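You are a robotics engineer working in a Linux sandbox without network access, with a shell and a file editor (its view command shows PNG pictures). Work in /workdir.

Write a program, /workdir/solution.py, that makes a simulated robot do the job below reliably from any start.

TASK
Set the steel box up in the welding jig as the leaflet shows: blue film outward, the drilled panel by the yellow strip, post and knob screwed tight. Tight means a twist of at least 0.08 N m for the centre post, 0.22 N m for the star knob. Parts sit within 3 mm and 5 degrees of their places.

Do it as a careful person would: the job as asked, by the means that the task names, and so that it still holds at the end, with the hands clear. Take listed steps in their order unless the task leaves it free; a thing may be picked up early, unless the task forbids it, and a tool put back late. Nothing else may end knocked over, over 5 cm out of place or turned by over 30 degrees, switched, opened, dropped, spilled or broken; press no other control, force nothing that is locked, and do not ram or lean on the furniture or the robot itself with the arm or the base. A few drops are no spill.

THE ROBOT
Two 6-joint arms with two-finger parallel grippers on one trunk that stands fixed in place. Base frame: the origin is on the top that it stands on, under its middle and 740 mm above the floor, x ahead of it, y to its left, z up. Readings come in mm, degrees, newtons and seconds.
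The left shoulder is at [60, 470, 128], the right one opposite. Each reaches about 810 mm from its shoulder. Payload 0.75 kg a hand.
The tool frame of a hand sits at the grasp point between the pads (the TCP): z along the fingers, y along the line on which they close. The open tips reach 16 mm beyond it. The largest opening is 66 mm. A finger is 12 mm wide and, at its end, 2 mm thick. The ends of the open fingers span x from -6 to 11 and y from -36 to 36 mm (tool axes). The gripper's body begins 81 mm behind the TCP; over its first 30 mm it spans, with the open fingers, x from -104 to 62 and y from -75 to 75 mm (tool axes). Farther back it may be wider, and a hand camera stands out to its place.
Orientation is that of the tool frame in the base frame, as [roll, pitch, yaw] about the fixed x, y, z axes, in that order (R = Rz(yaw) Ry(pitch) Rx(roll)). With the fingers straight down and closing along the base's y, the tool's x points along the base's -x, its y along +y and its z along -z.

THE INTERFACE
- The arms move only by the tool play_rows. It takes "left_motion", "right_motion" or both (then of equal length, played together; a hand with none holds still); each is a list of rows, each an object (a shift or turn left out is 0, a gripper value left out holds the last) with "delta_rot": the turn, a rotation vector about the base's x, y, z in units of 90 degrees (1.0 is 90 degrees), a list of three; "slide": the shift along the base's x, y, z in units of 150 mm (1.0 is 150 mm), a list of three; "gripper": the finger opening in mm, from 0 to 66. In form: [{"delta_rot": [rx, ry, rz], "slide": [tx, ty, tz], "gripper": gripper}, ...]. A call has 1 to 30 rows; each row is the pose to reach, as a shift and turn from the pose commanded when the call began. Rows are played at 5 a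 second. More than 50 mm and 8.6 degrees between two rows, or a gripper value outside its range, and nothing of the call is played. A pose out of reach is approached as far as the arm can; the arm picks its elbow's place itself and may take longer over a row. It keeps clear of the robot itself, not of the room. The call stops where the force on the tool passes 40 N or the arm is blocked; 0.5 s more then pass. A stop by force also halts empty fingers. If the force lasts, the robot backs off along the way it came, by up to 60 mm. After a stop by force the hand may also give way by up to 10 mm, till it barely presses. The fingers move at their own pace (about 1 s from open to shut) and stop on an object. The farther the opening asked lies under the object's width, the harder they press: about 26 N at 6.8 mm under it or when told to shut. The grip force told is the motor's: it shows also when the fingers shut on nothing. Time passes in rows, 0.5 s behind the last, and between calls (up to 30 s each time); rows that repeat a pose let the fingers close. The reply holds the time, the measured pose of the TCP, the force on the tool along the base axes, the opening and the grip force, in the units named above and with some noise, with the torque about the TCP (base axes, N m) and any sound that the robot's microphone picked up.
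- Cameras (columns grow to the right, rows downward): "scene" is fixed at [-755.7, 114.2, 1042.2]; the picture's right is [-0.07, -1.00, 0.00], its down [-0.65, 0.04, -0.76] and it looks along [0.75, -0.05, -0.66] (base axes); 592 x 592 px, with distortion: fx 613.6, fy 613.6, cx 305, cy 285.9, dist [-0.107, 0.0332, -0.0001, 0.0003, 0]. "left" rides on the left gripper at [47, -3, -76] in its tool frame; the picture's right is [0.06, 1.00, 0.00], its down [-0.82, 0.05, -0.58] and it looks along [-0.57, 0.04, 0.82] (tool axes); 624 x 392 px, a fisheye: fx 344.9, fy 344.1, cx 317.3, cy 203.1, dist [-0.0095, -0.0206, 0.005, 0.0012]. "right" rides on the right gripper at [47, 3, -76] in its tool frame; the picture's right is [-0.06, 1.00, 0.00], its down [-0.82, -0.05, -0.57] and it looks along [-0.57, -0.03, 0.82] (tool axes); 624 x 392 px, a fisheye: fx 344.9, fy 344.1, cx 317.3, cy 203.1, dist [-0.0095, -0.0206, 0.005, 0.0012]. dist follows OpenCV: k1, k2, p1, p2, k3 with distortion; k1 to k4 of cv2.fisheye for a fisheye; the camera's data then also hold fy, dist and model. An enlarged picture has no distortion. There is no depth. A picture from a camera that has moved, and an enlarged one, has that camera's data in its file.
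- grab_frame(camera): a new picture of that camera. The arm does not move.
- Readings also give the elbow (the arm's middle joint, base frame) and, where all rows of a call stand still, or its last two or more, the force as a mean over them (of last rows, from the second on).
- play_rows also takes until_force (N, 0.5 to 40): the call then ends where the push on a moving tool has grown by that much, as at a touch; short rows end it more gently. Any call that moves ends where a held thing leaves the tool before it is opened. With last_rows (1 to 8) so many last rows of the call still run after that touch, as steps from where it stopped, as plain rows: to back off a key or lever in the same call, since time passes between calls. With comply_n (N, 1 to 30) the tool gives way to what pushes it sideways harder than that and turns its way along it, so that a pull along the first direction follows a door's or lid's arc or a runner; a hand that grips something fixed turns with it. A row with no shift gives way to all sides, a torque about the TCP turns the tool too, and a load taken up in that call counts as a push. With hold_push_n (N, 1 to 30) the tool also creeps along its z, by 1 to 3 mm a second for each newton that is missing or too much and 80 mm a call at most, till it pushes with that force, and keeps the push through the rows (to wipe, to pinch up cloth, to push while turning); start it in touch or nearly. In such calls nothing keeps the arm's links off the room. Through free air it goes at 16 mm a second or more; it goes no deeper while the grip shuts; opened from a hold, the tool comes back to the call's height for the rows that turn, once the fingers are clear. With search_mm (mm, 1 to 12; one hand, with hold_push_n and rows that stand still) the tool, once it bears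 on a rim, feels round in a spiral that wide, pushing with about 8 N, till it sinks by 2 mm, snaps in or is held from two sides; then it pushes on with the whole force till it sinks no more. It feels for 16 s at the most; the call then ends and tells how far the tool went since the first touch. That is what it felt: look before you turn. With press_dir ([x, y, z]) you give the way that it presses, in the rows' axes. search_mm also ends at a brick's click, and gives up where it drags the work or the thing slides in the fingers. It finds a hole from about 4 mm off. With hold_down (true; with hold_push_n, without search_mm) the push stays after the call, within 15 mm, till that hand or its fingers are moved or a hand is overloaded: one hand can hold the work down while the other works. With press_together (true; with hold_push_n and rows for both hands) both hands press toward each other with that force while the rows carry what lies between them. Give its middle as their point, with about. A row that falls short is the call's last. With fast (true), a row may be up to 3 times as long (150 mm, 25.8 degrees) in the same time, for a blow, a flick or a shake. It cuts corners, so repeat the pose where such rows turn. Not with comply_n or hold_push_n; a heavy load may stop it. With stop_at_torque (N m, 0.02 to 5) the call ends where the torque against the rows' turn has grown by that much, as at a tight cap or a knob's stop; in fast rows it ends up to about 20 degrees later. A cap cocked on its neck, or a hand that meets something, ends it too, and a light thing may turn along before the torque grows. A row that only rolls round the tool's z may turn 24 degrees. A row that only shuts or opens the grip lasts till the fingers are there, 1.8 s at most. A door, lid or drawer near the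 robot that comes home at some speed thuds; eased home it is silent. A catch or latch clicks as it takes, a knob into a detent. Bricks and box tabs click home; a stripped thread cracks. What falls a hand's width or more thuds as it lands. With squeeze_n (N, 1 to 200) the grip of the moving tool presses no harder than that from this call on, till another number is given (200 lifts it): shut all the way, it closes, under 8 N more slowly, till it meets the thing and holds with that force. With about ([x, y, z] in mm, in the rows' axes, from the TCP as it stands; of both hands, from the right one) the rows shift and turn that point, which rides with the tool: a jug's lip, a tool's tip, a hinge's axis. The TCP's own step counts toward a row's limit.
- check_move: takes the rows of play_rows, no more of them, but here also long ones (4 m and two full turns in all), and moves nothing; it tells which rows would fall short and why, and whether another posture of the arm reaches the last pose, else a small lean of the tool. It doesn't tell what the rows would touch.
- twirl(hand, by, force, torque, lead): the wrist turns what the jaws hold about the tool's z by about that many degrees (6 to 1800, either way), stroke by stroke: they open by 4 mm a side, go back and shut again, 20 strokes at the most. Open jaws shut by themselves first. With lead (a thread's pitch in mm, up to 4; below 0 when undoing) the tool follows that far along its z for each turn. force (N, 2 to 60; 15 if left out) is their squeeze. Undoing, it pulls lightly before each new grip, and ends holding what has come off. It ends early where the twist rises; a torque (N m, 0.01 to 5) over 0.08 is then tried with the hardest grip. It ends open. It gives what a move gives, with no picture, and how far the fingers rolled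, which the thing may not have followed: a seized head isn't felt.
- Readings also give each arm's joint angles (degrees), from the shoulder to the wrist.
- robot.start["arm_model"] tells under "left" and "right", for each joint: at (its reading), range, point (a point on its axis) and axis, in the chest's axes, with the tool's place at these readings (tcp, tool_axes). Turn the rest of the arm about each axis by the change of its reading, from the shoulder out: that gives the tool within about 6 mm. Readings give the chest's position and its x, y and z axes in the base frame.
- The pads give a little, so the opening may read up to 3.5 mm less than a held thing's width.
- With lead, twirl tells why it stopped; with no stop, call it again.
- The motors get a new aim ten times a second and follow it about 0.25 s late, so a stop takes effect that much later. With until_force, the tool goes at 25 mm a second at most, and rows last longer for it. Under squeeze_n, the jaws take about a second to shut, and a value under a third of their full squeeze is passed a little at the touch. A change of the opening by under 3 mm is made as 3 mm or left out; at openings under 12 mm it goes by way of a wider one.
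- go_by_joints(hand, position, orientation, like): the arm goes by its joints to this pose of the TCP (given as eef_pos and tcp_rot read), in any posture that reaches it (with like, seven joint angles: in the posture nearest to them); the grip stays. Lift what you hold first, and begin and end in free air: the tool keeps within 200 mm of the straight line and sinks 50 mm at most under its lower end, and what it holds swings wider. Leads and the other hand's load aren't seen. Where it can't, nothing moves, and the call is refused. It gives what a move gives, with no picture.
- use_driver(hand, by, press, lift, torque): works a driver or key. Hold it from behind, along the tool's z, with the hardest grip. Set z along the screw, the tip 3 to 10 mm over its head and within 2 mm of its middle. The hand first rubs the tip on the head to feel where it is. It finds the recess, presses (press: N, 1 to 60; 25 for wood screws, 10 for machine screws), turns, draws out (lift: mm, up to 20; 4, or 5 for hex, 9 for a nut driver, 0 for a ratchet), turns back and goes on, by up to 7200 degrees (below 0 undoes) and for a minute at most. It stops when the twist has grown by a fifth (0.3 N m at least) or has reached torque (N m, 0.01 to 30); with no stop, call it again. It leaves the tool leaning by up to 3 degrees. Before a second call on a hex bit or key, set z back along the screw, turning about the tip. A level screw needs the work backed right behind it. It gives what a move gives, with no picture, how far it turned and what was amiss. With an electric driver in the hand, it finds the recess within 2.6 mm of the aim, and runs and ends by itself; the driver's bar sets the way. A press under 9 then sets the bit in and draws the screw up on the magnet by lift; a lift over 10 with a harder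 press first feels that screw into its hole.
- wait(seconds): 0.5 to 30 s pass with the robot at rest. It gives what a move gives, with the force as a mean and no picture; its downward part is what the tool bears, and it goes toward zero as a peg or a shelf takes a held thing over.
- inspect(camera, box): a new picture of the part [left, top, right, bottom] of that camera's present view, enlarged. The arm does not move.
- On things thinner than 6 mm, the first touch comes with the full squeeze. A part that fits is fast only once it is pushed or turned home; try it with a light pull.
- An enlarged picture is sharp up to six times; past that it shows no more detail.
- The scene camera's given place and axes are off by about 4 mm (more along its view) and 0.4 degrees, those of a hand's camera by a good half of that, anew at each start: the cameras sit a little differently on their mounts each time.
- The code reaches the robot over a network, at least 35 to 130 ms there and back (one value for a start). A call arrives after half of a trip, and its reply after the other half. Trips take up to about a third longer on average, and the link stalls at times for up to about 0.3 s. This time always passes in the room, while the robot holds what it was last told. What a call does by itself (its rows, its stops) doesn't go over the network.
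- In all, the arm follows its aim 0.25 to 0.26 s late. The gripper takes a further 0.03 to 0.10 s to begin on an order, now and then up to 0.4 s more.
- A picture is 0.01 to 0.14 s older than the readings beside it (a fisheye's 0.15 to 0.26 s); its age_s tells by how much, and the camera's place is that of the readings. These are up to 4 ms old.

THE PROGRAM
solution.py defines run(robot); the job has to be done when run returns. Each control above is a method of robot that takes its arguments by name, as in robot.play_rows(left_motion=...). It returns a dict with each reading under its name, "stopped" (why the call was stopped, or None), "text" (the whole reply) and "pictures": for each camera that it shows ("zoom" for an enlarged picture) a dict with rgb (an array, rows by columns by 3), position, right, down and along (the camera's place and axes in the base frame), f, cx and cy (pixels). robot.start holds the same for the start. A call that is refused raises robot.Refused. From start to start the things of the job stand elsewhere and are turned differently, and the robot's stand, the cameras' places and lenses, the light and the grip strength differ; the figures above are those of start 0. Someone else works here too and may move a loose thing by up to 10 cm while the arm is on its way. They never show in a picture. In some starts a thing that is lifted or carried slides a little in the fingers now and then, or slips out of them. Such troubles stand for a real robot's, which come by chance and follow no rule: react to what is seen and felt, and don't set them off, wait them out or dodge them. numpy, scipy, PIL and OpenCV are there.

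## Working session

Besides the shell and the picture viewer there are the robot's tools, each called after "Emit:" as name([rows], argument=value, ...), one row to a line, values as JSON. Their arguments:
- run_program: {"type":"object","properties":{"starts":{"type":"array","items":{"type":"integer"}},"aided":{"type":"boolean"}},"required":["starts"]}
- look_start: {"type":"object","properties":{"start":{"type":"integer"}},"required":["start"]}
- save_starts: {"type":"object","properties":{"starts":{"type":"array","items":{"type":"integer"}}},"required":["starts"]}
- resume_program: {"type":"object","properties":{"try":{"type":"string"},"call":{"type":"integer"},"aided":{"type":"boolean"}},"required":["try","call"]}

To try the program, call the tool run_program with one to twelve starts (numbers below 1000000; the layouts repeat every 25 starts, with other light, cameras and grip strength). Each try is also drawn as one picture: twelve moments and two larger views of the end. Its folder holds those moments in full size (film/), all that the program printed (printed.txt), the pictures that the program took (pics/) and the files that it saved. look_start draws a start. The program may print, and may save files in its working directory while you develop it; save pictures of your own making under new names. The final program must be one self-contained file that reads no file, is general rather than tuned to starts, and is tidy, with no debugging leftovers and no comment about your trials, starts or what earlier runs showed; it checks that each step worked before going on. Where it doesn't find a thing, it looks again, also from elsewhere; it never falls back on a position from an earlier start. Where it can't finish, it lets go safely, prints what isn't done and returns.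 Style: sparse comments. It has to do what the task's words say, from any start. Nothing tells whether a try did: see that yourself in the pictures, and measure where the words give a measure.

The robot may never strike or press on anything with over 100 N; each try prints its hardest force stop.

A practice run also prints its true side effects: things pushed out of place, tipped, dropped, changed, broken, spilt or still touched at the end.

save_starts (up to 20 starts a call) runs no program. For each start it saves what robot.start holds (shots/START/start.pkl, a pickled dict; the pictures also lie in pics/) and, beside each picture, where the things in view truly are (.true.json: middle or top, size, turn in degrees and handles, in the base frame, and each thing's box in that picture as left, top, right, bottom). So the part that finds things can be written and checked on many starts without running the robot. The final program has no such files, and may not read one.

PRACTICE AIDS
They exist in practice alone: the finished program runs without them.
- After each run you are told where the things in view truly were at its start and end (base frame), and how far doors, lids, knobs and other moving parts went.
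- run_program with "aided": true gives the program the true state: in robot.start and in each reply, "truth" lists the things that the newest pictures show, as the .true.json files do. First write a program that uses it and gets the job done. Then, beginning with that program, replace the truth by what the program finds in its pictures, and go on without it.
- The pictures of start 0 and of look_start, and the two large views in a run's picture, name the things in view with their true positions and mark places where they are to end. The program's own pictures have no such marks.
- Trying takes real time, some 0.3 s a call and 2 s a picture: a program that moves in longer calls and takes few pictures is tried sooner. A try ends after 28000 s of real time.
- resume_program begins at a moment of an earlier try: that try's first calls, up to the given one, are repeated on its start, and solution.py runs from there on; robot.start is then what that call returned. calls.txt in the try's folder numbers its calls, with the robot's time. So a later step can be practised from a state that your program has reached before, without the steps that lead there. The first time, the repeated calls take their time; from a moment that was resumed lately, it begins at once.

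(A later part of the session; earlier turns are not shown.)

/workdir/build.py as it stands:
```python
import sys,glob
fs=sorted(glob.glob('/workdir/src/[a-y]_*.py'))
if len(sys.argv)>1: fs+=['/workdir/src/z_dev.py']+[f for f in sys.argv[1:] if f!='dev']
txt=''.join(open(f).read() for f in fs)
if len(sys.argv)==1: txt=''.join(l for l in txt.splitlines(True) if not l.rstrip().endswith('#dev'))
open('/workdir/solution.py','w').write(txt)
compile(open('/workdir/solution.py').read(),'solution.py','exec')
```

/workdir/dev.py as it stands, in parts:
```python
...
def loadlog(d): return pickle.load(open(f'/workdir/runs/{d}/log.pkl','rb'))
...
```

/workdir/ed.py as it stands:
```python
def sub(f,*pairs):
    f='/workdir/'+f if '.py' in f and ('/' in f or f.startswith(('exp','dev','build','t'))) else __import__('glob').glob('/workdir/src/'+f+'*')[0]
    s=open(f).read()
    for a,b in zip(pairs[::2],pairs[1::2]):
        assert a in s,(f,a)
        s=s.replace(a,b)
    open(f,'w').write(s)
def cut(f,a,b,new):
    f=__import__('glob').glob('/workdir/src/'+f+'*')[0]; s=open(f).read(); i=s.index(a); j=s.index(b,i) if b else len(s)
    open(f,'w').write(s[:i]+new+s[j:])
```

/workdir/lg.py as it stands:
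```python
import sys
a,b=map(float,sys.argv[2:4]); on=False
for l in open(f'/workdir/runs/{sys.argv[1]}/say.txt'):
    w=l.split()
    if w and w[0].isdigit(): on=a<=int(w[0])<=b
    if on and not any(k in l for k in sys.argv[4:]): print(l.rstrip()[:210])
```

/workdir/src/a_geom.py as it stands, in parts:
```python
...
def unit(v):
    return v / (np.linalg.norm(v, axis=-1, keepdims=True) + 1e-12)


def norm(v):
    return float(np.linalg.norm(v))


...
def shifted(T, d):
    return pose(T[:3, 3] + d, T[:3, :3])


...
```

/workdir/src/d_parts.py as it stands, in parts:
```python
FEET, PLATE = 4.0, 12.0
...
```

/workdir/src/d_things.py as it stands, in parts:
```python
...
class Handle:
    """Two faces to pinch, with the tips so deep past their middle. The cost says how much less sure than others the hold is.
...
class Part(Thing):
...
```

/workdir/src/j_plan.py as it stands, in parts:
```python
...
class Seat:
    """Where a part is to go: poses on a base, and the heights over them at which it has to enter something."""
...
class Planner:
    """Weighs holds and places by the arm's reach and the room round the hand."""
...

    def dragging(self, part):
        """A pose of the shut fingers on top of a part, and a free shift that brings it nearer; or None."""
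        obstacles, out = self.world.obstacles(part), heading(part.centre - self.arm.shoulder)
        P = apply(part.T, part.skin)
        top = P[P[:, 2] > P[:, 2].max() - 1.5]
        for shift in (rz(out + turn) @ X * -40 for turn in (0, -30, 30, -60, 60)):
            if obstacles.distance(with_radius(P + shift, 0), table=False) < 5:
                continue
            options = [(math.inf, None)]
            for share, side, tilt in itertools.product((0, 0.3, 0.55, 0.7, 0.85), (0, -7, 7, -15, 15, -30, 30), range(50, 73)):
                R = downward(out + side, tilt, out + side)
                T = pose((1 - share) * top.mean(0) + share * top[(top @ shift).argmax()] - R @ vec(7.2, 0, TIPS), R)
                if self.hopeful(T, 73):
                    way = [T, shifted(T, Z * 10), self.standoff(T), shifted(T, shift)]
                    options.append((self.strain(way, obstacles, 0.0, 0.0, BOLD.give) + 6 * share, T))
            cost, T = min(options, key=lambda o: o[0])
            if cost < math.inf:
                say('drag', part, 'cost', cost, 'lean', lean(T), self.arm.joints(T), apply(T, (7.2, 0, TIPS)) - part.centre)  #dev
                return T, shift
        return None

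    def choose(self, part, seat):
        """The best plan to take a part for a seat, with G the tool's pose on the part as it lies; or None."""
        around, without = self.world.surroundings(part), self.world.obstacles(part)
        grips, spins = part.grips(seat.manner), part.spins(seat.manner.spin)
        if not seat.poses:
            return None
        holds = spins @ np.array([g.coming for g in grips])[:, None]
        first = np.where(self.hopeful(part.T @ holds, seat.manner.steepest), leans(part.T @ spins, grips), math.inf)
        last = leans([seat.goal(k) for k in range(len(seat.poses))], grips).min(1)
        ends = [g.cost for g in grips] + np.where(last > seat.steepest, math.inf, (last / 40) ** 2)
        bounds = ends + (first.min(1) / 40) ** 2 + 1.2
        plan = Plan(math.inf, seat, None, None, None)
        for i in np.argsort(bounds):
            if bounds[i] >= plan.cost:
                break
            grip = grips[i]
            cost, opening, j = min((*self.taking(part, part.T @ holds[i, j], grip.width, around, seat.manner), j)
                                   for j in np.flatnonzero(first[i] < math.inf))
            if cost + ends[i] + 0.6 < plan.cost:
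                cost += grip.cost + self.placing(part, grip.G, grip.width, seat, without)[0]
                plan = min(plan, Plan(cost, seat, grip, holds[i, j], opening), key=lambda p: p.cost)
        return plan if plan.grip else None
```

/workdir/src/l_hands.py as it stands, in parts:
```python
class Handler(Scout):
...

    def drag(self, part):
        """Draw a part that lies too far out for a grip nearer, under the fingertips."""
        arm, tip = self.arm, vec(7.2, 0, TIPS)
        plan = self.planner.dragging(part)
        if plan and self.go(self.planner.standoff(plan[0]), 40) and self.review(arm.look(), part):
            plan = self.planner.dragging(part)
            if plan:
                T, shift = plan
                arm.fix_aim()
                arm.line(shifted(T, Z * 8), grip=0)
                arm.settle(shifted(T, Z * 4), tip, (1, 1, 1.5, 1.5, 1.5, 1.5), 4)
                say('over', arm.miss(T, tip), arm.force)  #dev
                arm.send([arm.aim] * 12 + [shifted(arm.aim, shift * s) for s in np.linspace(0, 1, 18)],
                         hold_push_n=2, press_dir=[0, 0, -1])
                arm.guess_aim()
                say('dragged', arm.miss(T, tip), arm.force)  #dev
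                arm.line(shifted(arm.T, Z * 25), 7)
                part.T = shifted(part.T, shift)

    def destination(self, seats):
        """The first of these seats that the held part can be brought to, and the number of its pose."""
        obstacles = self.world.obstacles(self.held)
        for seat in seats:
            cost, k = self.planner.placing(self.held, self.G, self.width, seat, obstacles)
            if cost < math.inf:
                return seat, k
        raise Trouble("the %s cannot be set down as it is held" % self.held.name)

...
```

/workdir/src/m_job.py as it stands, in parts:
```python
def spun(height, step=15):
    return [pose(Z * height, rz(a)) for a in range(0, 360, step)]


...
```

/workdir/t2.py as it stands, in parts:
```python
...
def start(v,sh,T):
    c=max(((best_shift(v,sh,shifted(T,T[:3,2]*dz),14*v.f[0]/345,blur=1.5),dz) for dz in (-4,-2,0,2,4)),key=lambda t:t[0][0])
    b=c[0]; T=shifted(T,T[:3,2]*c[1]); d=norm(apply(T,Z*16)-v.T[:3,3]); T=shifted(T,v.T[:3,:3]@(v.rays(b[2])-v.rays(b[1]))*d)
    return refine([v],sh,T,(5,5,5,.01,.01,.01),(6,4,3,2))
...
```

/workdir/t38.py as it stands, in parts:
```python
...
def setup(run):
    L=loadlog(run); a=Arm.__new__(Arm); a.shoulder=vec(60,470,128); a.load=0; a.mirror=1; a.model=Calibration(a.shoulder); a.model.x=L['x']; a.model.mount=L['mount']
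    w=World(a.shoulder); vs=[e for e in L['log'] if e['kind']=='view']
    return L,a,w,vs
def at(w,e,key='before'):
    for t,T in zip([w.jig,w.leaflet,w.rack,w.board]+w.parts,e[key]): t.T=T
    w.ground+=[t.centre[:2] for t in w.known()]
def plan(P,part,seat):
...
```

```bash
cd /workdir; python3 lg.py 045_start48 0 400 | cut -c1-200; python3 - <<'E'
from dev import *
L=loadlog('045_start48')
print(L.keys()); 
for e in L['log']:
    if e['kind']!='view': print({k:(v if not hasattr(v,'shape') else np.round(v,1).tolist() if v.size<8 else '..') for k,v in e.items() if k not in('text','rows')}) if e['t']>325 and e['t']<336 else None
E
```

```text
318 v0 drag purge ring(835,292,6.6 t1 y0) cost 10.73 lean 61.00 [-11.0 79.1 22.6 -20.6 19.9 29.7] [-17.7 2.6 6.1]
318 v0 go 1
323 v1 review purge ring(835,292,6.6 t1 y0) 0.89 207 [0.1 1.2 -0.2 -0.0 -0.1 -0.0]
323 v1 drag purge ring(835,294,6.4 t1 y0) cost 10.72 lean 61.00 [-10.9 79.1 22.8 -20.7 19.8 29.8] [-17.8 2.6 6.1]
327 v1 over [0.5 -0.3 -4.5 -0.1 -0.1 -0.1] [3.4 0.2 -0.9]
334 v1 dragged [33.5 -10.2 11.5 -0.2 1.9 -1.0] [6.4 0.2 4.7]
336 v1 go 1
339 v2 go 1
343 v3 go 1
349 v4 found purge ring(837,292,6.4 t0 y0)
349 v4 DONE
dict_keys(['log', 'x', 'mount', 'jig', 'end'])
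{'kind': 'move', 'side': 'left', 'tag': '', 't': 325.9, 'q': [-10.8, 78.6, 22.0, -20.0, 21.0, 29.2], 'goal': [-10.9, 78.3, 22.8, -19.8, 20.5, 28.9], 'way': [-1.0, 1.0, -1.0, 1.0, 1.0, -1.0], 'bias': [0.0, 0.0, 0.0, 0.0, 0.0, 0.0], 'load': 0.0, 'T': '..', 'F': [-10.2, 2.1, 1.6], 'M': [-0.01, -0.07, 0.02], 'opening': 0.0, 'grip': 26.2, 'stopped': None, 'aim': '..'}
{'kind': 'move', 'side': 'left', 'tag': '', 't': 327.3, 'q': [-10.9, 78.5, 23.0, -19.8, 20.2, 29.0], 'goal': [-10.9, 78.5, 22.7, -20.2, 20.3, 29.3], 'way': [0.0, 0.0, 1.0, -1.0, -1.0, 1.0], 'bias': [0.0, 0.0, 0.0, 0.0, 0.0, 0.0], 'load': 0.0, 'T': '..', 'F': [3.4, 0.2, -0.9], 'M': [0.07, 0.1, -0.04], 'opening': 0.0, 'grip': 25.4, 'stopped': None, 'aim': '..'}
{'kind': 'move', 'side': 'left', 'tag': '', 't': 334.0, 'q': [-10.9, 68.9, 46.9, -71.1, 7.4, 81.3], 'goal': [-10.9, 78.5, 22.7, -20.2, 20.3, 29.3], 'way': [0.0, 0.0, 1.0, -1.0, -1.0, 1.0], 'bias': [0.0, 0.0, 0.0, 0.2, -0.0, -0.2], 'load': 0.0, 'T': '..', 'F': [6.4, 0.2, 4.7], 'M': [0.27, 0.79, -0.18], 'opening': 0.0, 'grip': 25.8, 'stopped': None, 'aim': '..'}
{'kind': 'move', 'side': 'left', 'tag': '', 't': 335.6, 'q': [-11.0, 67.2, 48.7, -55.8, 8.1, 66.0], 'goal': [-10.9, 66.3, 47.0, -53.5, 8.4, 63.5], 'way': [0.0, -1.0, 1.0, 1.0, 1.0, -1.0], 'bias': [0.0, 0.0, 0.0, 0.0, 0.0, 0.0], 'load': 0.0, 'T': '..', 'F': [4.9, -0.6, -5.1], 'M': [0.01, -0.03, 0.03], 'opening': 0.0, 'grip': 25.7, 'stopped': None, 'aim': '..'}
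```

```bash
cd /workdir; cat src/d_parts.py; grep -n "LOW\|HIGH\|TIPS" src/b_kin.py src/a_geom.py src/c_shape.py; cat t82.py
```

```text
FEET, PLATE = 4.0, 12.0
TIPS, PAD = 16.0, 2.2
PINS = vec(97.0, 72.0)
RACK_SLOTS = (-69, -23, 23, 69)


def rectangle(x, y, centre=(0, 0)):
    return np.array([(-x, -y), (x, -y), (x, y), (-x, y)]) + centre


def make_jig():
    s = Shape(3.0)
    s.box((-128.85, -103.7, 0), (128.85, 103.7, PLATE), foot=False)
    s.loop(rectangle(110.35, 7.25, (0, -96.15)), PLATE + 0.2)
    s.step = 1.8
    for a, b in ((1, 1), (1, -1), (-1, 1), (-1, -1)):
        s.rod(a * 119, b * 94, 4.85, PLATE, PLATE + 3.7)
        for x, y in ((a * 16, b * PINS[1]), (a * PINS[0], b * 16)):
            s.rod(x, y, 4, PLATE, PLATE + 12.5, (True, False))
            s.circle((x, y, PLATE + 15.85), 2.55)
        foot = rectangle(6.8, 6.8, (a * 82.5, b * 57.45))
        s.prism(foot, PLATE, PLATE + 12, ends=(True, False))
        s.boxes.append((vec(*foot[0], PLATE), vec(*foot[2], PLATE + 14)))
        s.loop(rectangle(5.1, 5.1, (a * 83.5, b * 58.45)), PLATE + 17.95)
    s.circle((0, 0, PLATE + 11), 3)
    return s


def make_hand(opening):
    s = Shape()
    y = opening / 2
    s.boxes += [(vec(-8, -y - 8, -5), vec(12, y + 8, 16)), (vec(-22, -y - 27, -73), vec(26, y + 27, -5)),
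                (vec(-30, -78, -105), vec(30, 78, -73)), (vec(-104, -25, -135), vec(63, 25, -75)),
                (vec(-40, -40, -240), vec(40, 40, -105))]
    return s


def make_fingertips(opening):
    s = Shape()
    for k in (1, -1):
        y = k * opening / 2
        for s.step, a, b in ((0.7, (6.7, y, 16), (-2.4, y, 16)), (0.15, (7.2, y + k * 0.25, 16), (7.2, y + k, 16)),
                             (1.5, (-3.45, y + k * 0.15, 14.2), (-9.5, y + k * 1.8, -5.6))):
            s.line(a, b, -Z)
    return s


def make_block():
    s = Shape(2.0)
    s.prism([(-20.5, 0), (20.5, 0), (20.5, 10), (-2.5, 10), (-2.5, 28), (-8.35, 28), (-10.15, 24.5), (-10.15, 5),
             (-12.85, 5), (-12.85, 24.5), (-14.65, 28), (-20.5, 28)], -28, 28, (Y, Z, X))
    s.boxes += [(vec(-28, y0, 0), vec(28, y1, z)) for y0, y1, z in (
        (-20.5, 20.5, 5), (-10.1, 20.5, 10), (-20.5, -14.65, 28), (-8.35, -2.5, 28), (-15, -12.9, 24), (-10.1, -8, 24))]
    for x in (-16, 16):
        s.circle((x, 9.55, 10), 4.5)
        s.circle((x, 9.55, 0), 4.5, -Z)
    return s


def make_post():
    s = Shape(2.0, True)
    s.rod(0, 0, 8, 0.5, 70.7, (True, False))
    s.rod(0, 0, 3.92, 72.5, 115.5, (False, False))
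    s.step = 0.8
    s.circle((0, 0, 72.5), 6.4)
    s.circle((0, 0, 115.5), 3.92, Z, 1)
    s.circle((0, 0, 116.8), 2.93)
    return s


def make_disc(outer, mouth, height):
    s = Shape(1.2, True)
    s.rod(0, 0, outer, 0.65, height - 0.65, (False, False))
    for level, face in ((0, -Z), (height, Z)):
        s.circle(Z * level - 0.3 * face, outer - 0.3, face, 1)
        s.circle(Z * level, mouth, face)
    return s


def make_knob():
    s = Shape(1.2)
    radii = 18.1 + 1.9 * np.cos(np.radians(np.arange(0, 360, 4)) * 6)
    s.prism(radial(radii - 0.3), 11.5, 23.7)
    s.walls.append((radial(radii), 12.3, 23))
    s.rod(0, 0, 9.55, 0, 11.2, (True, False))
    s.circle((0, 0, 0), 5.8, -Z)
    s.drums += [(0, 0, 15.8, 11.5, 23.7)] + [(x, y, 4.3, 11.5, 23.7) for x, y in radial(np.full(6, 15.3))]
    return s


def make_cover():
    s = Shape(2.5)
    s.box((-77.2, -55.5, 8), (77.2, 55.5, 9.9))
    for side in (-1, 1):
        s.line((-77, side * 55.5, 0), (77, side * 55.5, 0), Y * side)
        s.boxes.append((vec(-77, side * 54.5 - 1, 0), vec(77, side * 54.5 + 1, 8)))
    s.step = 1.0
    s.rod(0, 0, 11.85, 9.9, 29.9)
    s.circle((0, 0, 30.2), 6.1)
    return s


def make_panel(half, drilled=False):
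    """The blue film faces +y."""
    s = Shape(2.5)
    s.box((-half, -1, 0), (half, 1, 70))
    s.loop(rectangle(27.5, half - 7.7, (35, 0)), 1, (Z, X, Y))
    for x in (-45, 45) * drilled:
        for side in (-1, 1):
            s.circle((x, side, 35), 10, Y * side)
    return s


def make_rack():
    s = Shape(3.0)
    s.box((-90, -40, 0), (90, 40, 10))
    for x in RACK_SLOTS:
        for rib in (x - 6.5, x + 6.5):
            s.box((rib - 4.3, -40, 10), (rib + 4.3, 40, 28), foot=False)
    return s


def make_board():
    s = Shape(3.0)
    s.box((-100, -32, 0), (100, 32, 12))
    return s


def make_leaflet():
    """A sheet that leans back on its stand; the print faces -y."""
    s = Shape(8.0)
    face = pose((0, -22, 132), rot(X * 60))
    s.loop(rectangle(210, 150) + (0, face[:3, 1] @ face[:3, 3]), face[:3, 2] @ face[:3, 3], face[:3, :3].T)
    s.slabs += [(face @ pose(-2 * Z), vec(210, 151, 2)), (pose((0, 70, 130)), vec(210, 26, 130))]
    s.boxes.append((vec(-210, -92, 0), vec(210, 96, 4)))
    return s
src/b_kin.py:6:LOW = vec(-76, -45, 17, -175, 8, -175)
src/b_kin.py:7:HIGH = vec(62, 70 + CRANK, 178 - CRANK, 175, 126, 175)
from t38 import *
L,a,w,vs=setup('043_start48'); at(w,vs[28]); P=Planner(a,w); print(w.ring.centre)
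say=lambda *a,**k: print(*a[2:])
import dev; dev.say=say
for d in (-20,-10,0,5,10,15,20):
    T0=w.ring.T; w.ring.T=shifted(T0,unit((w.ring.centre-a.shoulder)*(1,1,0))*d); t=time.time(); r=P.dragging(w.ring); print(d,norm((w.ring.centre-a.shoulder)[:2]),r is not None,time.time()-t); w.ring.T=T0
```

```bash
cd /workdir; cat src/d_things.py; cat t38.py; python3 - <<'E'
import pickle
s=pickle.load(open('shots/0/start.pkl','rb')); print(s['arm_model']['left']['range'])
E
grep -n CRANK src/b_kin.py | head -3
```

```text
ANY_WAY = range(0, 360, 15)
UPRIGHT, ON_SIDE, ON_END, OVERTURNED = np.eye(3), rot(X * 90), rot(Y * 90), rot(X * 180)


class Thing:
    """Rests are the ways a thing can lie, the handiest first, each with the turn after which it looks the same again."""

    def __init__(self, name, shape, colour=None, rests=((UPRIGHT, 180),), T=None):
        self.name, self.shape, self.colour, self.rests, self.T = name, shape, colour, rests, T
        self.base, self.last, self.relaid, self.not_at = None, None, False, []
        self.skin = shape.skin(6.0)
        self.middle = (self.skin.min(0) + self.skin.max(0)) / 2
        self.radius = float(np.linalg.norm(self.skin - self.middle, axis=1).max())

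    @property
    def centre(self):
        return apply(self.T, self.middle)

    def askew(self, T):
        """By how much its axis leans more than in the nearest rest."""
        return min((angle(T[:3, 2], Z) - angle(R[:, 2], Z) for R, _ in self.rests), key=abs)

    def lowest(self, T):
        return float(apply(T, self.skin)[:, 2].min())

    def lying(self, R, place, level=0.0):
        """The pose with these axes in which the thing touches a level, with its middle over a place."""
        return pose((*(place[:2] - (R @ self.middle)[:2]), level - (self.skin @ R[2]).min()), R)


Grip = collections.namedtuple("Grip", "G coming width play cost")


class Handle:
    """Two faces to pinch, with the tips so deep past their middle. The cost says how much less sure than others the hold is.
    Fingers that come askew turn the part as they shut."""

    def __init__(self, middle, across, width, depth, cost=0.0, flips=(1,), skew=0 * Z):
        self.middle, self.across, self.depth, self.flips = vec(*middle), across, depth, flips
        self.width, self.cost, self.skew = width, cost, skew

    def grips(self, step):
        """Holds from all directions square to the closing line; G is the tool's pose in the part's frame."""
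        turns = Rotation.from_rotvec(np.outer(np.arange(0, 360, step), self.across), degrees=True).as_matrix()
        ahead = X if self.across[2] else Z
        for flip in self.flips:
            for R in turns @ np.stack([np.cross(flip * self.across, ahead), flip * self.across, ahead], 1):
                G = pose(self.middle - R @ (PAD, 0, TIPS - self.depth), R)
                yield Grip(G, turned(G, rot(self.skew), self.middle), self.width, 2.5 + norm(self.skew) / 2, self.cost)


class Part(Thing):
    def __init__(self, name, shape, colour, mass, handles, rests, period=360):
        super().__init__(name, shape, colour, rests)
        self.mass, self.handles, self.period = mass, handles, period

    def spins(self, step=15):
        """The turns about its axis that leave it the same."""
        return np.array([pose(R=rz(a)) for a in range(0, 360, max(step, self.period))])

    @property
    def rest(self):
        """The number of the rest that is most like its pose."""
        return int(np.argmin([min(angle((self.T @ S)[2, :3], R[2]) for S in self.spins()) for R, _ in self.rests]))

    def grips(self, manner):
        return [grip for handle in self.handles if handle.cost < manner.worst for grip in handle.grips(manner.step)]


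def new_post():
    handles = [Handle((0, 0, 56), Y, 16, 9), Handle((0, 0, 50), Y, 16, 3.5, 1)]
    return Part("centre post", make_post(), "grey", 0.13, handles, [(UPRIGHT, 1), (ON_END, 360)], 1)


def new_disc(name, colour, mass, outer, mouth, height):
    handles = [Handle((0, 0, height / 2 + 1 + rise), Y, 2 * outer, 4, 0.3 * rise) for rise in range(4)]
    handles += [Handle((0, 0, height - rise), Y, 2 * outer, 3, 3) for rise in (1, 2.5)]
    return Part(name, make_disc(outer, mouth, height), colour, mass, handles, [(UPRIGHT, 1)], 1)


def new_block():
    both = (1, -1)
    handles = [Handle((0, -11.5, 19.5), Y, 18, 6, 0, both), Handle((0, -11.5, 22), Y, 18, 6, 0.5, both),
               Handle((0, -6, 12), X, 56, 7, 1.5, both), Handle((0, -11.5, 17), X, 56, 7, 1.5, both),
               Handle((0, -8, 6), X, 56, 4, 1.9, both), Handle((0, 0, 5), Y, 41, 3, 1.9, both)]
    handles += [Handle((x, -11.5, 22), Y, 18, 6, 2 + abs(x) / 15 + abs(skew) / 8, both, Z * skew)
                for x in (0, -15, 15) for skew in (0, -12, 12, -24, 24)]
    rests = [UPRIGHT, ON_SIDE, ON_END, ON_END.T, OVERTURNED, rot(X * -142)]
    return Part("slotted block", make_block(), "red", 0.09, handles, [(R, 360) for R in rests])


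def new_panel(name, half, drilled=False):
    handles = [Handle((x, 0, 63), Y, 2, 8, abs(x) / 20, (1, -1)) for x in (0, -20, 20)]
    return Part(name, make_panel(half, drilled), "blue", half * 0.0022, handles, [(ON_SIDE, 180)])


def new_cover():
    handles = [Handle((0, 0, 19.5 + rise), rz(a) @ Y, 24, 7, cost) for a in ANY_WAY for rise, cost in ((0, 0), (3, 0.5), (5, 2))]
    return Part("cover", make_cover(), "grey", 0.36, handles, [(UPRIGHT, 180)], 180)


def new_knob():
    handles = [Handle((0, 0, 17.5), X, 40, 6), Handle((0, 0, 17.5), Y, 33.5, 6, 1), Handle((0, 0, 15.5), X, 40, 3, 1)]
    handles += [Handle((0, 0, 17.5), X, 40, 5, 1 + abs(skew) / 8, skew=Y * skew) for skew in (-12, 12, -24, 24, -36, 36)]
    handles += [Handle((0, 0, 3 - abs(skew) / 9), X, 19, 2.5, 2.2 + abs(skew) / 12, skew=Y * skew) for skew in range(-18, 19, 6)]
    handles += [Handle((0, 0, 12), Z, 23.7, 5, 3 + abs(skew) / 8, (1, -1), Y * skew) for skew in (0, -15, 15, -30, 30)]
    rests = [(UPRIGHT, 60), (rot(X * 55.5), 360), (ON_SIDE, 360), (OVERTURNED, 60)]
    return Part("star knob", make_knob(), "black", 0.04, handles, rests, 60)
from dev import *
import time
class A:
    shoulder=vec(60,470,128); load=0
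def setup(run):
    L=loadlog(run); a=Arm.__new__(Arm); a.shoulder=vec(60,470,128); a.load=0; a.mirror=1; a.model=Calibration(a.shoulder); a.model.x=L['x']; a.model.mount=L['mount']
    w=World(a.shoulder); vs=[e for e in L['log'] if e['kind']=='view']
    return L,a,w,vs
def at(w,e,key='before'):
    for t,T in zip([w.jig,w.leaflet,w.rack,w.board]+w.parts,e[key]): t.T=T
    w.ground+=[t.centre[:2] for t in w.known()]
def plan(P,part,seat):
    t=time.time()
    def seats():
        yield seat
        yield from P.stopovers(part,seat,part.rest+(not part.relaid))
    for s in seats():
        c=P.choose(part,s)
        if c:
            k=P.placing(part,c.grip.G,c.grip.width,s,P.world.obstacles(part))[1]
            T=part.T@c.G
            print(part.name,part.centre,'cost %.1f gripcost %.1f w%d o%d lean %d'%(c.cost,c.grip.cost,c.grip.width,c.opening,lean(T)),'bold' if s.manner is BOLD else '','direct' if s is seat else 'stop tilt %d lean %d'%(angle(s.goal(k)[:3,2],Z),lean(s.goal(k)@c.grip.G)),P.arm.model.joints(T,0),'palm %.1f'%apply(T,PALM)[:,2].min(),'%.1fs'%(time.time()-t))
            return None if s is seat else s.goal(k)
    print(part.name,part.centre,'NONE','%.1fs'%(time.time()-t))
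def chain_plan(P,part,seat):
    part.relaid=False
    for _ in range(5):
        T=plan(P,part,seat)
        if T is None: return
        part.T=T; part.relaid=True
if __name__=='__main__':
  for run,name in (('028_start17','washer'),('028_start3','cover'),('028_start5','blocks'),('028_start0','knob'),('028_start1','knob')):
    L,a,w,vs=setup(run); print(run)
    e=[e for e in vs if e['tag']=='centre post'][0]; at(w,e); P=Planner(a,w); jig=w.jig
    seat={'washer':Seat(jig,spun(PLATE+97),(20,)),'cover':Seat(jig,spun(PLATE+67,180),(42,8)),'blocks':Seat(jig,[block_pose(s) for s in range(4)],(16,)),'knob':Seat(jig,spun(PLATE+114),(4,),steepest=3)}[name]
    for part in (w.blocks if name=='blocks' else [getattr(w,name)]):
        chain_plan(P,part,seat); part.T=None
[[-175.0, 175.0], [-104.0, 70.0], [0.0, 0.0], [2.0, 178.0], [-175.0, 175.0], [-105.0, 126.0], [-175.0, 175.0]]
4:CRANK = 11.23
7:HIGH = vec(62, 70 + CRANK, 178 - CRANK, 175, 126, 175)
```

```bash
cd /workdir; python3 - <<'E'
from ed import *
cut('j_plan', "    def dragging(self, part):", "    def choose(self, part, seat):", "")
cut('l_hands', "    def drag(self, part):", "    def destination(self, seats):", "")
sub('d_things', """    handles += [Handle((0, 0, height - rise), Y, 2 * outer, 3, 3) for rise in (1, 2.5)]
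""", """    handles += [Handle((0, 0, height - rise), Y, 2 * outer, 3, 3) for rise in (1, 2.5)]
    # At the end of its reach the hand gets no farther than to the near half.
    handles += [Handle((0, 0, height - 2.5 - 0.45 * short), Y, 2 * outer, -short, 5 + short / 3)
                for short in np.arange(0, 0.45, 0.11) * outer]
""")
E
python3 build.py dev; cat > t82.py <<'E'
from t38 import *
L,a,w,vs=setup('043_start48'); at(w,vs[28]); P=Planner(a,w); print(w.ring.centre)
for part,seat in ((w.ring,Seat(w.jig,spun(PLATE),(117,72))),(w.washer,Seat(w.jig,spun(PLATE+97),(20,)))):
  T0=w.ring.T if part is w.ring else T0
  if part is w.washer: w.ring.T=None
  for d in (-25,-15,-10,-5,0,5):
    part.T=shifted(T0,unit((T0[:3,3]-a.shoulder)*(1,1,0))*d); print(d,round(norm((part.centre-a.shoulder)[:2])),end=' '); plan(P,part,seat)
E
python3 t82.py
```

```text
[834.85 292.35   6.6 ]
-25 770 purge ring [810.48 297.94   6.6 ] cost 9.2 gripcost 0.9 w42 o58 lean 58 bold stop tilt 0 lean 57 [-12.32  77.94  24.99  -3.54  19.59  10.35] palm 8.7 19.7s
-15 780 purge ring [820.23 295.7    6.6 ] cost 13.0 gripcost 3.0 w42 o58 lean 60 bold stop tilt 0 lean 60 [-12.31  80.49  20.87  -4.14  18.67  10.87] palm 6.3 18.4s
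-10 785 purge ring [825.1  294.58   6.6 ] cost 15.9 gripcost 6.5 w42 o58 lean 60 bold stop tilt 0 lean 60 [-13.88  79.79  22.26  14.66  18.11 -10.33] palm 6.5 18.4s
-5 790 purge ring [829.98 293.47   6.6 ] cost 17.6 gripcost 8.1 w42 o58 lean 60 bold stop tilt 0 lean 60 [-12.27  80.16  21.48  -4.37  18.4   11.11] palm 6.6 18.3s
0 795 purge ring [834.85 292.35   6.6 ] NONE 17.3s
5 800 purge ring [839.72 291.23   6.6 ] NONE 16.6s
-25 770 washer [810.51 297.92   4.6 ] cost 10.7 gripcost 0.9 w30 o46 lean 58 bold stop tilt 0 lean 57 [-12.32  78.15  24.95  -3.6   19.42  10.42] palm 6.7 37.9s
-15 780 washer [820.26 295.69   4.6 ] cost 16.0 gripcost 6.7 w30 o46 lean 58 bold stop tilt 0 lean 57 [-12.3   79.14  22.74  -3.23  20.62  10.03] palm 7.7 39.1s
-10 785 washer [825.13 294.57   4.6 ] NONE 36.7s
-5 790 washer [830.   293.45   4.6 ] NONE 37.1s
0 795 washer [834.88 292.33   4.6 ] NONE 36.2s
5 800 washer [839.75 291.22   4.6 ] NONE 35.9s
```

```bash
cd /workdir; python3 - <<'E'
from ed import *
cut('d_things', "    # At the end of its reach the hand", "    return Part(name, make_disc", "")
E
python3 build.py dev; cat t70.py; python3 t70.py 2>&1 | cut -c1-220 | tail -50
```

```text
import glob,re
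for f in sorted(glob.glob('runs/0[234]*_start*/say.txt')):
    L=open(f).read().splitlines()
    for i,l in enumerate(L):
        if 'left the tool' in l:
            j=i
            while j>0 and 'gripped' not in L[j]: j-=1
            k=j
            while k>0 and ' plan ' not in L[k]: k-=1
            name=re.search(r'plan ([a-z ]+)',L[k])
            tr=[x.strip() for x in L[i:i+12] if 'TRUTH' in x][:1]
            print(f.split('/')[1], name and name.group(1), 'dt',int(l.split()[0])-int(L[j].split()[0]), re.search(r'row \d+',l).group(0), 'lifted' if any('lifted' in x for x in L[j:i]) else 'lifting', tr)
024_start2 purge ring dt 2 row 5 lifting []
025_start0 drilled panel dt 1 row 5 lifting []
025_start2 short panel dt 1 row 5 lifting []
025_start2 short panel dt 2 row 5 lifting []
026_start2 slotted block dt 5 row 7 lifted []
027_start0 slotted block dt 5 row 12 lifted ['TRUTH slotted block [345.0 227.0 37.0] y44 t90']
028_start0 slotted block dt 7 row 24 lifted ['TRUTH slotted block [353.0 286.0 37.0] y135 t90']
028_start0 slotted block dt 3 row 6 lifted []
028_start2 purge ring dt 1 row 5 lifting ['TRUTH purge ring [596.0 296.0 19.0] y19 t0']
028_start2 purge ring dt 1 row 5 lifting ['TRUTH purge ring [596.0 298.0 19.0] y20 t0']
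028_start2 purge ring dt 2 row 5 lifting ['TRUTH purge ring [597.0 297.0 19.0] y24 t0']
030_start18 slotted block dt 4 row 5 lifted ['TRUTH slotted block [121.0 301.0 14.0] y-61 t0']
030_start18 slotted block dt 9 row 3 lifted ['TRUTH slotted block [280.0 279.0 37.0] y-143 t24']
030_start6 slotted block dt 4 row 6 lifted ['TRUTH slotted block [292.0 7.0 14.0] y158 t0']
033_start12 slotted block dt 4 row 8 lifted ['TRUTH slotted block [85.0 288.0 14.0] y-76 t0']
033_start12 short panel dt 1 row 5 lifting []
033_start15 drilled panel dt 1 row 5 lifting []
033_start19 slotted block dt 4 row 4 lifted ['TRUTH slotted block [73.0 183.0 14.0] y138 t0']
034_start12 purge ring dt 1 row 5 lifting ['TRUTH purge ring [469.0 316.0 7.0] y134 t0']
034_start12 slotted block dt 2 row 5 lifting ['TRUTH slotted block [88.0 290.0 14.0] y-78 t0']
034_start25 cover dt 4 row 5 lifted ['TRUTH top cover [155.0 -86.0 15.0] y-30 t0']
034_start30 slotted block dt 2 row 5 lifting ['TRUTH slotted block [-17.0 149.0 14.0] y-146 t0']
034_start7 slotted block dt 4 row 5 lifted ['TRUTH slotted block [131.0 117.0 14.0] y-107 t0']
035_start34 washer dt 7 row 18 lifted ['TRUTH thrust washer [470.0 227.0 5.0] y-129 t0']
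035_start38 slotted block dt 1 row 5 lifting ['TRUTH slotted block [110.0 13.0 14.0] y-143 t0']
035_start42 slotted block dt 4 row 5 lifted ['TRUTH slotted block [340.0 488.0 14.0] y-9 t0']
037_start24 slotted block dt 4 row 11 lifted ['TRUTH slotted block [210.0 41.0 30.0] y40 t0']
037_start32 slotted block dt 1 row 5 lifting []
038_start24 slotted block dt 3 row 4 lifted ['TRUTH slotted block [113.0 -23.0 14.0] y102 t0']
040_start24 purge ring dt 3 row 5 lifted ['TRUTH purge ring [720.0 362.0 7.0] y54 t0']
041_start75 long panel dt 2 row 5 lifting ['TRUTH long side panel [494.0 513.0 45.0] y-62 t2']
041_start75 star knob dt 7 row 22 lifted ['TRUTH star knob [203.0 -25.0 12.0] y45 t180']
041_start77 slotted block dt 2 row 5 lifting ['TRUTH slotted block [254.0 3.0 14.0] y-142 t0']
041_start78 slotted block dt 3 row 5 lifted ['TRUTH slotted block [103.0 0.0 14.0] y35 t0']
041_start79 slotted block dt 5 row 9 lifted ['TRUTH slotted block [138.0 113.0 14.0] y-176 t0']
041_start79 short panel dt 4 row 7 lifted ['TRUTH short side panel [421.0 464.0 29.0] y-16 t90']
041_start83 short panel dt 2 row 5 lifting ['TRUTH short side panel [351.0 472.0 45.0] y-46 t4']
041_start84 purge ring dt 2 row 5 lifting []
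041_start84 slotted block dt 5 row 11 lifted ['TRUTH slotted block [257.0 217.0 37.0] y-76 t90']
041_start87 slotted block dt 17 row 3 lifted ['TRUTH slotted block [358.0 207.0 30.0] y46 t0']
042_start89 cover dt 1 row 5 lifting []
042_start92 short panel dt 1 row 5 lifting []
043_start52 slotted block dt 3 row 4 lifted ['TRUTH slotted block [151.0 330.0 14.0] y-53 t0']
043_start53 long panel dt 4 row 9 lifted ['TRUTH short side panel [442.0 478.0 45.0] y-13 t4']
043_start92 slotted block dt 8 row 4 lifted ['TRUTH slotted block [358.0 206.0 30.0] y46 t0']
```

```bash
cd /workdir; cat src/h_find.py
```

```text
COLOURS = {
    "yellow": lambda l, r, b: (l > 0.3) & (r < 0.03) & (b < -0.34),
    "red": lambda l, r, b: r > 0.5,
    "ochre": lambda l, r, b: (l > -0.5) & (l < 0.6) & (r > 0.01) & (r < 0.3) & (b < -0.32),
    "tan": lambda l, r, b: (l > 0.15) & (r > -0.04) & (r < 0.15) & (b < -0.08) & (b > -0.32),
    "blue": lambda l, r, b: (r < -0.25) & (b > 0.26),
    "white": lambda l, r, b: (l > 0.42) & (r < -0.07) & (b > 0.03),
    "black": lambda l, r, b: (l < 0.2) & (r < -0.06) & (r > -0.25) & (b > 0.05),
    "grey": lambda l, r, b: (r < -0.07) & (r > -0.22) & (b > 0.07),
}
LOOSE = (10, 10, 10, 3, 3, 3)


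def blobs(view, colour, level, least, others=()):
    """Patches of a colour that cover at least so many mm2, as their points on a level; largest first."""
    eye = view.T[:3, 3]
    mask = COLOURS[colour](*view.tint) & view.free
    P = view.on_plane(np.argwhere(mask)[:, ::-1], level)
    mask[mask] = (np.abs(P).max(1) < 900) & ~screened(P, eye, others, 3)
    _, labels, stats, _ = cv2.connectedComponentsWithStats(mask.astype(np.uint8))
    found = []
    for k in np.flatnonzero(stats[1:, 4] >= 12) + 1:
        P = view.on_plane(np.argwhere(labels == k)[:, ::-1], level)
        area = float((np.linalg.norm(eye - P, axis=1) ** 3).sum() / (eye[2] - level) / view.f[0] ** 2)
        if area > least:
            found.append((area, P))
    return sorted(found, key=lambda f: -f[0])


def long_axis(P):
    return np.linalg.eigh(np.cov(P[:, :2].T))[1][:, 1]


def find_jig(view, jig):
    """The jig's pose in a picture from afar, by its yellow strip; or None."""
    tries = []
    for _, P in blobs(view, "yellow", FEET + PLATE, 300)[:3]:
        for flip in (0, 180):
            R = rz(heading(long_axis(P)) + flip)
            for along in (-60, 0, 60):
                T = pose(P.mean(0) + R @ vec(along, 96, -PLATE), R)
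                tries += search(view, jig, T, 35, (-4, -2, 0, 2, 4))[:1]
    tries.sort(key=lambda t: -t[0])
    fit = best(refine([view], jig, T, (20, 20, 6, 0.4, 0.4, 5), (4, 3, 2)) for _, T in tries[:4])
    return fit.T if fit.share > 0.5 and fit.count > 200 else None


def find_fingertips(view, opening):
    """How far the fingertips lie from where the camera's given place puts them."""
    tips = make_fingertips(opening)
    view.free[:] = True
    fits = []
    for depth in (-6, -2, 2, 6):
        T = view.tool @ pose(Z * depth)
        _, start, end = best_shift(view, tips, T, view.f[0] / 10, blur=2.7)
        T = pose(swing(view, T, start, end)[:3, 3], T[:3, :3])
        fits.append(refine([view], tips, T, (5, 5, 5, 0.01, 0.01, 0.01), (6, 4, 3, 2)))
    return best(fits)


def find_leaflet(views, leaflet, centre):
    """The leaflet's stand, as a white slope above the table that faces the work."""
    x, s = (a.ravel() for a in np.meshgrid(np.linspace(-200, 200, 9), (0.04, 0.3, 0.6, 0.95)))
    face = np.stack([x, 150 * s - 97, 260 * s + 2], 1)
    beside = np.vstack([face[:9] * (1, 1, 0) - Y * 15, face[[0, 8, 9, 17]] * (1.15, 1, 1)])
    maps = []
    for view in views:
        l, r, b = view.tint
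        white = np.where(view.free, ((l > 0.3) & (r < -0.05) & (b > 0.02)) - 0.5, 0).astype(np.float32)
        white[[0, -1]] = white[:, [0, -1]] = 0
        maps.append(cv2.GaussianBlur(white, (0, 0), 2))

    def scores(tries):
        c, s = np.cos(np.radians(tries[:, 2:])), np.sin(np.radians(tries[:, 2:]))
        x, y, z = np.vstack([face, beside]).T
        P = np.stack([tries[:, :1] + c * x - s * y, tries[:, 1:2] + s * x + c * y, 0 * c + z], -1)
        white = sum(sample(m, view.project(P)) for m, view in zip(maps, views))
        return white[:, :len(face)].mean(1) - white[:, len(face):].mean(1) + 0.5 * white[:, :9].mean(1)

    tries = np.array([(*(centre + rz(a) @ X * r)[:2], a - 90 + turn) for r in range(220, 520, 20)
                      for a in range(-180, 180, 4) for turn in range(-30, 31, 10)])
    for size in (12, 6, 3):
        top = tries[np.argsort(-scores(tries))[:6]]
        steps = np.stack(np.meshgrid(*[np.arange(-2, 3)] * 3), -1).reshape(-1, 3) * (size, size, size / 4)
        tries = (top[:, None] + steps).reshape(-1, 3)
    x, y, yaw = tries[scores(tries).argmax()]
    return refine(views, leaflet, pose((x, y, 0), rz(yaw)), (10, 10, 1, 0.2, 0.2, 3), (6, 4, 3))


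def shown(view, thing, T, others):
    """The pixels of a thing's skin that nothing else hides, and their share of the whole."""
    P = apply(T, thing.skin)
    uv = view.project(P)
    keep = view.inside(uv, 2) & ((P - view.T[:3, 3]) @ view.T[:3, 2] > 5)
    uv = uv[keep].round().astype(int)
    uv = uv[view.free[uv[:, 1], uv[:, 0]] & ~screened(P[keep], view.T[:3, 3], others, -1)]
    return uv, len(uv) / len(P)


def coloured(view, thing, T, others):
    """How much of a thing's place in the picture has its colour."""
    centre = apply(T, thing.middle)
    uv, _ = shown(view, thing, pose(centre, 0.85 * np.eye(3)) @ pose(-centre) @ T, others)
    return float(COLOURS[thing.colour](*view.tint[:, uv[:, 1], uv[:, 0]]).mean()) if len(uv) else 0.0


def polish(view, thing, T, others, sigma=None):
    """Fit a thing that lies about as supposed."""
    scale = view.f[0] / norm(T[:3, 3] - view.T[:3, 3])
    reaches = (12, 8, 5, 3, 2) if scale > 2.5 else (6, 4, 3, 2) if scale > 1.2 else (3, 3, 2)
    sigma = sigma or (8, 8, 1.5 if thing.radius > 30 or scale > 1.9 else 0.12, 0.3, 0.3, 9)
    return refine([view], thing.shape, T, sigma, reaches, others, pose(apply(T, thing.middle)))


def to_ground(view, thing, T, levels):
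    """The shift along the line of sight that puts a thing on the nearest level."""
    ray, low = apply(T, thing.middle) - view.T[:3, 3], thing.lowest(T)
    return ray * min((level - low for level in levels), key=abs) / min(ray[2], -1)


def grounded(view, thing, fit, levels, others):
    """One picture tells the distance of a small thing badly; but it lies on a level, and not inside another thing."""
    shift = to_ground(view, thing, fit.T, levels)
    if thing.radius < 30:
        fit.score -= fit.count * min(0.5, (shift[2] / 20) ** 2)
        steep = unit(apply(fit.T, thing.middle) - view.T[:3, 3])[2] ** 2
        fit.T = shifted(fit.T, shift * steep / (steep + 0.3) * (abs(shift[2]) < 10))
        P = apply(fit.T, thing.skin)
        fit.score -= fit.count * min(0.4, screened(P, P + 0.01, others, -2).mean())
    return fit


def polish_propped(view, thing, T, others, levels):
    """Fit a thing that may be tilted."""
    fit = resting = polish(view, thing, T, others, (8, 8, 5, 9, 9, 9))
    for _ in range(2):
        T = shifted(resting.T, to_ground(view, thing, resting.T, levels))
        resting = polish(view, thing, T, others, (8, 8, 0.2, 4, 4, 4))
    fit = resting if resting.score > fit.score - 0.12 * fit.count else fit
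    # A slight tilt of a small thing is more often a trick of the picture, the more so where its side is dark.
    if thing.radius < 30 and abs(thing.askew(fit.T)) < (24 if thing.colour == "black" else 12):
        righting = rot(unit(np.cross(fit.T[:3, 2], Z)) * thing.askew(fit.T))
        fit = polish(view, thing, turned(fit.T, righting, apply(fit.T, thing.middle)), others)
    return grounded(view, thing, fit, levels, others)


def polish_standing(view, panel, others):
    """Fit a panel in a slot, where it may have come to lean."""
    def leaning(turn):
        return refine([view], panel.shape, panel.T @ pose(R=rot(X * turn)), (1.5, 0.7, 0.1, 1, 0.05, 0.7), (6, 4, 3, 2), others)

    fit = leaning(0)
    other = best(leaning(turn) for turn in (-2, 2, -4, 4, -6, 6) if fit.share < 0.85)
    return other if other.share > fit.share + 0.1 else fit


def fit_at(view, thing, spot, reach, levels, others):
    """The best fit of a thing that lies in any of its ways near the line of sight to a spot."""
    eye = view.T[:3, 3]
    fits = []
    for R, period in thing.rests:
        tries = []
        for level in levels:
            height = apply(thing.lying(R, spot, level), thing.middle)[2]
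            centre = eye + (spot - eye) * (height - eye[2]) / (spot[2] - eye[2])
            yaws = np.arange(0, period, min(12, 280 / thing.radius))
            tries += search(view, thing.shape, thing.lying(R, centre, level), reach, yaws, others, centre)[:2]
        fits += [grounded(view, thing, polish(view, thing, T, others), levels, others) for _, T in tries]
        if best(fits).share > 0.88 and len(fits) <= 2 * len(levels) and thing.radius > 30:
            break
    large = thing.radius * view.f[0] / norm(spot - eye) > 25

    def try_propped(starts):
        fit = best(fits)
        for T in starts:
            propped = polish_propped(view, thing, T, others, levels)
            if propped.score > fit.score + 0.15 * fit.count and (thing.radius > 30 or propped.share > fit.share + 0.06):
                fits.append(propped)

    if isinstance(thing, Part) and 0.3 < best(fits).share < (0.88 if large else 0.6):
        tilts = [0 * Z] + [rz(a) @ X * 330 / thing.radius for a in range(0, 360, 60)]
        try_propped([shifted(turned(start.T, rot(tilt), apply(start.T, thing.middle)), unit(eye - spot) * 4)
                     for start in sorted(fits, key=lambda f: -f.score)[:2] for tilt in tilts])
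    if isinstance(thing, Part) and large and thing.radius < 70 and 0.3 < best(fits).share < 0.8:
        try_propped(tumbled(view, thing, apply(best(fits).T, thing.middle), max(levels), others))
    return best(fits)


def fit_anew(view, thing, levels, others):
    """The best fit of a thing where it is supposed to be, or at a patch of its colour beside that place."""
    spots = [P.mean(0) for _, P in blobs(view, thing.colour, thing.centre[2], 0.3 * thing.radius ** 2, others)]
    beside = [spot for spot in spots if 5 < norm(spot - thing.centre) < 2 * thing.radius][:1]
    return best([fit_at(view, thing, thing.centre, 8, levels, others)]
                + [fit_at(view, thing, spot, 0.3 * thing.radius, levels, others) for spot in beside])


def tumbled(view, thing, spot, level, others):
    """The likeliest poses of a part that may have fallen any way up."""
    eye, tries = view.T[:3, 3], []
    for tilt in range(0, 181, 20):
        for spin in np.arange(0, thing.period, 20 / max(0.01, math.sin(math.radians(tilt)))):
            R = rot(X * tilt) @ rz(spin)
            height = apply(thing.lying(R, spot, level), thing.middle)[2]
            centre = eye + (spot - eye) * (height - eye[2]) / (spot[2] - eye[2])
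            tries += search(view, thing.shape, thing.lying(R, centre, level), 12, range(0, 360, 15), others, centre)[:1]
    return [T for _, T in sorted(tries, key=lambda t: -t[0])[:12]]


def find_things(views, thing, world, count=1):
    """Poses of things of one kind, from patches of their colour that nothing known explains."""
    others = world.screens(thing)
    masks = world.screens(thing, world.board)
    size = np.prod(np.sort(np.ptp(thing.skin, axis=0))[1:])
    patches = []
    tops = [0.0] + [top for _, top in world.tops(thing)] * (thing.last is not None)
    for view, top in itertools.product(views, tops):
        for area, P in blobs(view, thing.colour, top + thing.middle[2], 0.15 * size, masks):
            spot = P.mean(0)
            T = thing.lying(thing.rests[0][0], spot, top)
            if area < 3.5 * size and spot[0] > -170 and norm(spot[:2] - world.shoulder[:2]) < 880 and top in [0] + world.levels(spot, thing):
                whole = shown(view, thing, T, others)[1] * min(1.0, area / size + 0.4)
                patches.append((whole ** 3 / norm(spot - view.T[:3, 3]), view, spot))
    found, tried = [], []
    twins = [t.centre for t in world.known(thing) if t.name == thing.name]
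    for _, view, spot in sorted(patches, key=lambda p: -p[0])[:12 * count]:
        taken = [apply(f.T, thing.middle) for f in found if f.share > 0.8]
        if sum(norm(spot - s) < 25 for s in tried) < 2 and all(norm((spot - s)[:2]) > thing.radius for s in taken):
            tried.append(spot)
            fit = fit_at(view, thing, spot, 0.3 * thing.radius, world.levels(spot, thing), others)
            fit.share *= min(1.0, 0.4 + shown(view, thing, fit.T, others)[1])
            new = all(norm(apply(fit.T, thing.middle) - centre) > 0.5 * thing.radius for centre in twins)
            doubts = (abs(thing.askew(fit.T)) > 8) + sum(norm(spot - place) < thing.radius for place in thing.not_at)
            if new and fit.share > 0.55 + 0.1 * min(2, doubts) and fit.count > 40 and coloured(view, thing, fit.T, others) > 0.4:
                found.append(fit)
            if sum(f.share > 0.8 for f in found) == count:
                break
    poses = []
    for fit in sorted(found, key=lambda f: -f.share):
        if all(norm(apply(fit.T, thing.middle) - apply(T, thing.middle)) > thing.radius for T in poses):
            poses.append(fit.T)
    return poses[:count]


def clearest(views, thing, T, others, count):
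    """The pictures that show a thing best."""
    ranks = [shown(v, thing, T, others)[1] ** 3 / norm(apply(T, thing.middle) - v.T[:3, 3]) for v in views]
    return [views[k] for k in np.argsort(ranks)[::-1][:count] if ranks[k] > 1e-4]


def find_on_peg(views, post, world):
    others, options = world.screens(post), []
    for side in (-75, 75):
        T = pose(apply(world.board.T, (side, 0, 12)))
        fits = [polish(view, post, U, others) for view in clearest(views, post, T, others, 3)
                for _, U in search(view, post.shape, T, 6, others=others)]
        options += [(np.mean([f.share for f in fits]), best(fits))] if fits else []
    fit = max(options, key=lambda o: o[0], default=(0, best([])))[1]
    return fit.T if fit.share > 0.55 else None


def find_on_jig(views, post, world):
    """The post standing or lying on the plate, from which its colour does not set it off."""
    others, jig, tries = world.screens(post), world.jig, []
    for view in clearest(views, jig, jig.T, [], 1):
        for (R, period), x, y in itertools.product(post.rests, range(-100, 101, 40), range(-80, 81, 40)):
            T = post.lying(R, apply(jig.T, (x, y, 0)), FEET + PLATE)
            tries += search(view, post.shape, T, 22, range(0, period, 5), others, apply(T, post.middle))[:1]
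        tries = [(score, T) for score, T in tries if coloured(view, post, T, others) > 0.7]
    fit = best(refine(clearest(views, post, T, others, 3), post.shape, T, (5, 5, 0.3, 0.3, 0.3, 5), (5, 4, 3, 2), others,
                      pose(apply(T, post.middle))) for _, T in sorted(tries, key=lambda t: -t[0])[:12])
    return fit.T if fit.share > 0.54 and fit.count > 150 else None


def levelled(T, height=0.0):
    return pose((*T[:2, 3], height), rz(heading(T[:3, 0])))


def find_rack(views, world):
    """The rack, by the blue panels that stand in it."""
    others = world.screens(world.rack, *world.panels)
    row = make_rack()
    for x in RACK_SLOTS:
        row.boxes.append((vec(x - 1, -50, 10), vec(x + 1, 50, 80)))
        for side in (1, -1):
            for z, face in ((80, Z), (72.5, X * side)):
                row.line((x + side, -42, z), (x + side, 42, z), face)
    patches, fits = [], []
    for view in views:
        found = [P for area, P in blobs(view, "blue", 50, 500, others)
                 if area < 40000 and norm(P.mean(0) - world.shoulder) < 700]
        groups = [np.vstack([Q for Q in found if norm(Q.mean(0) - P.mean(0)) < 170]) for P in found]
        patches += [(view, max(groups, key=len))] if groups else []
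    for view, P in sorted(patches, key=lambda p: -len(p[1]))[:3]:
        for _, T in search(view, row, pose(P.mean(0) * (1, 1, 0)), 50, range(0, 180, 4), others)[:2]:
            fits += [refine([view], row, T @ pose(X * step), (8, 8, 0.1, 0.02, 0.02, 4), (4, 3, 2), others)
                     for step in (-46, 0, 46)]
    return levelled(best(fits).T) if best(fits).share > 0.5 else None


def sort_panels(views, panels, world):
    """Which panel stands in which slot of the rack, and which way its film faces."""
    slots = [world.rack.T @ slot for slot in world.free_slots()]
    scores = np.zeros((len(slots), len(panels), 2))
    for i, slot in enumerate(slots):
        others = world.screens(*panels) + [(world.short[0].shape, T) for T in slots if T is not slot]
        for view in clearest(views, world.plain, slot, others, 5):
            for j, k in np.ndindex(len(panels), 2):
                T = slot @ pose(R=rz(180 * k))
                fit = refine([view], panels[j].shape, T, (2, 2, 1, 0.3, 0.3, 0.5), (3, 2), others)
                facing = unit(view.T[:3, 3] - T[:3, 3]) @ T[:3, 1]
                scores[i, j, k] += max(fit.score, -100) + 600 * facing * (coloured(view, panels[j], T, others) - 0.2)
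    for i, j in zip(*linear_sum_assignment(-scores.max(2))):
        if scores[i, j].max() > 100:
            panels[j].T, panels[j].base = slots[i] @ pose(R=rz(180 * scores[i, j].argmax())), world.rack
```

```bash
cd /workdir
grep -n "wrap" src/*.py | cut -c1-140; python3 build.py && python3 lint.py && python3 build.py dev; cp -r src backups/12
```

```text
src/a_geom.py:40:def wrap(a, period=360.0):
src/z_dev.py:63:        if not any(norm(s[1] - p) < 1.5 and abs(wrap(s[2] - t['yaw'])) < 2 and abs(s[3] - t['tilt']) < 2 for s in same):
undefined names set()
unknown attributes {'play_rows', 'inspect', 'wait', 'Refused', 'grab_frame', 'check_move', 'go_by_joints', '_replace'}
unused {'wrap'}
```

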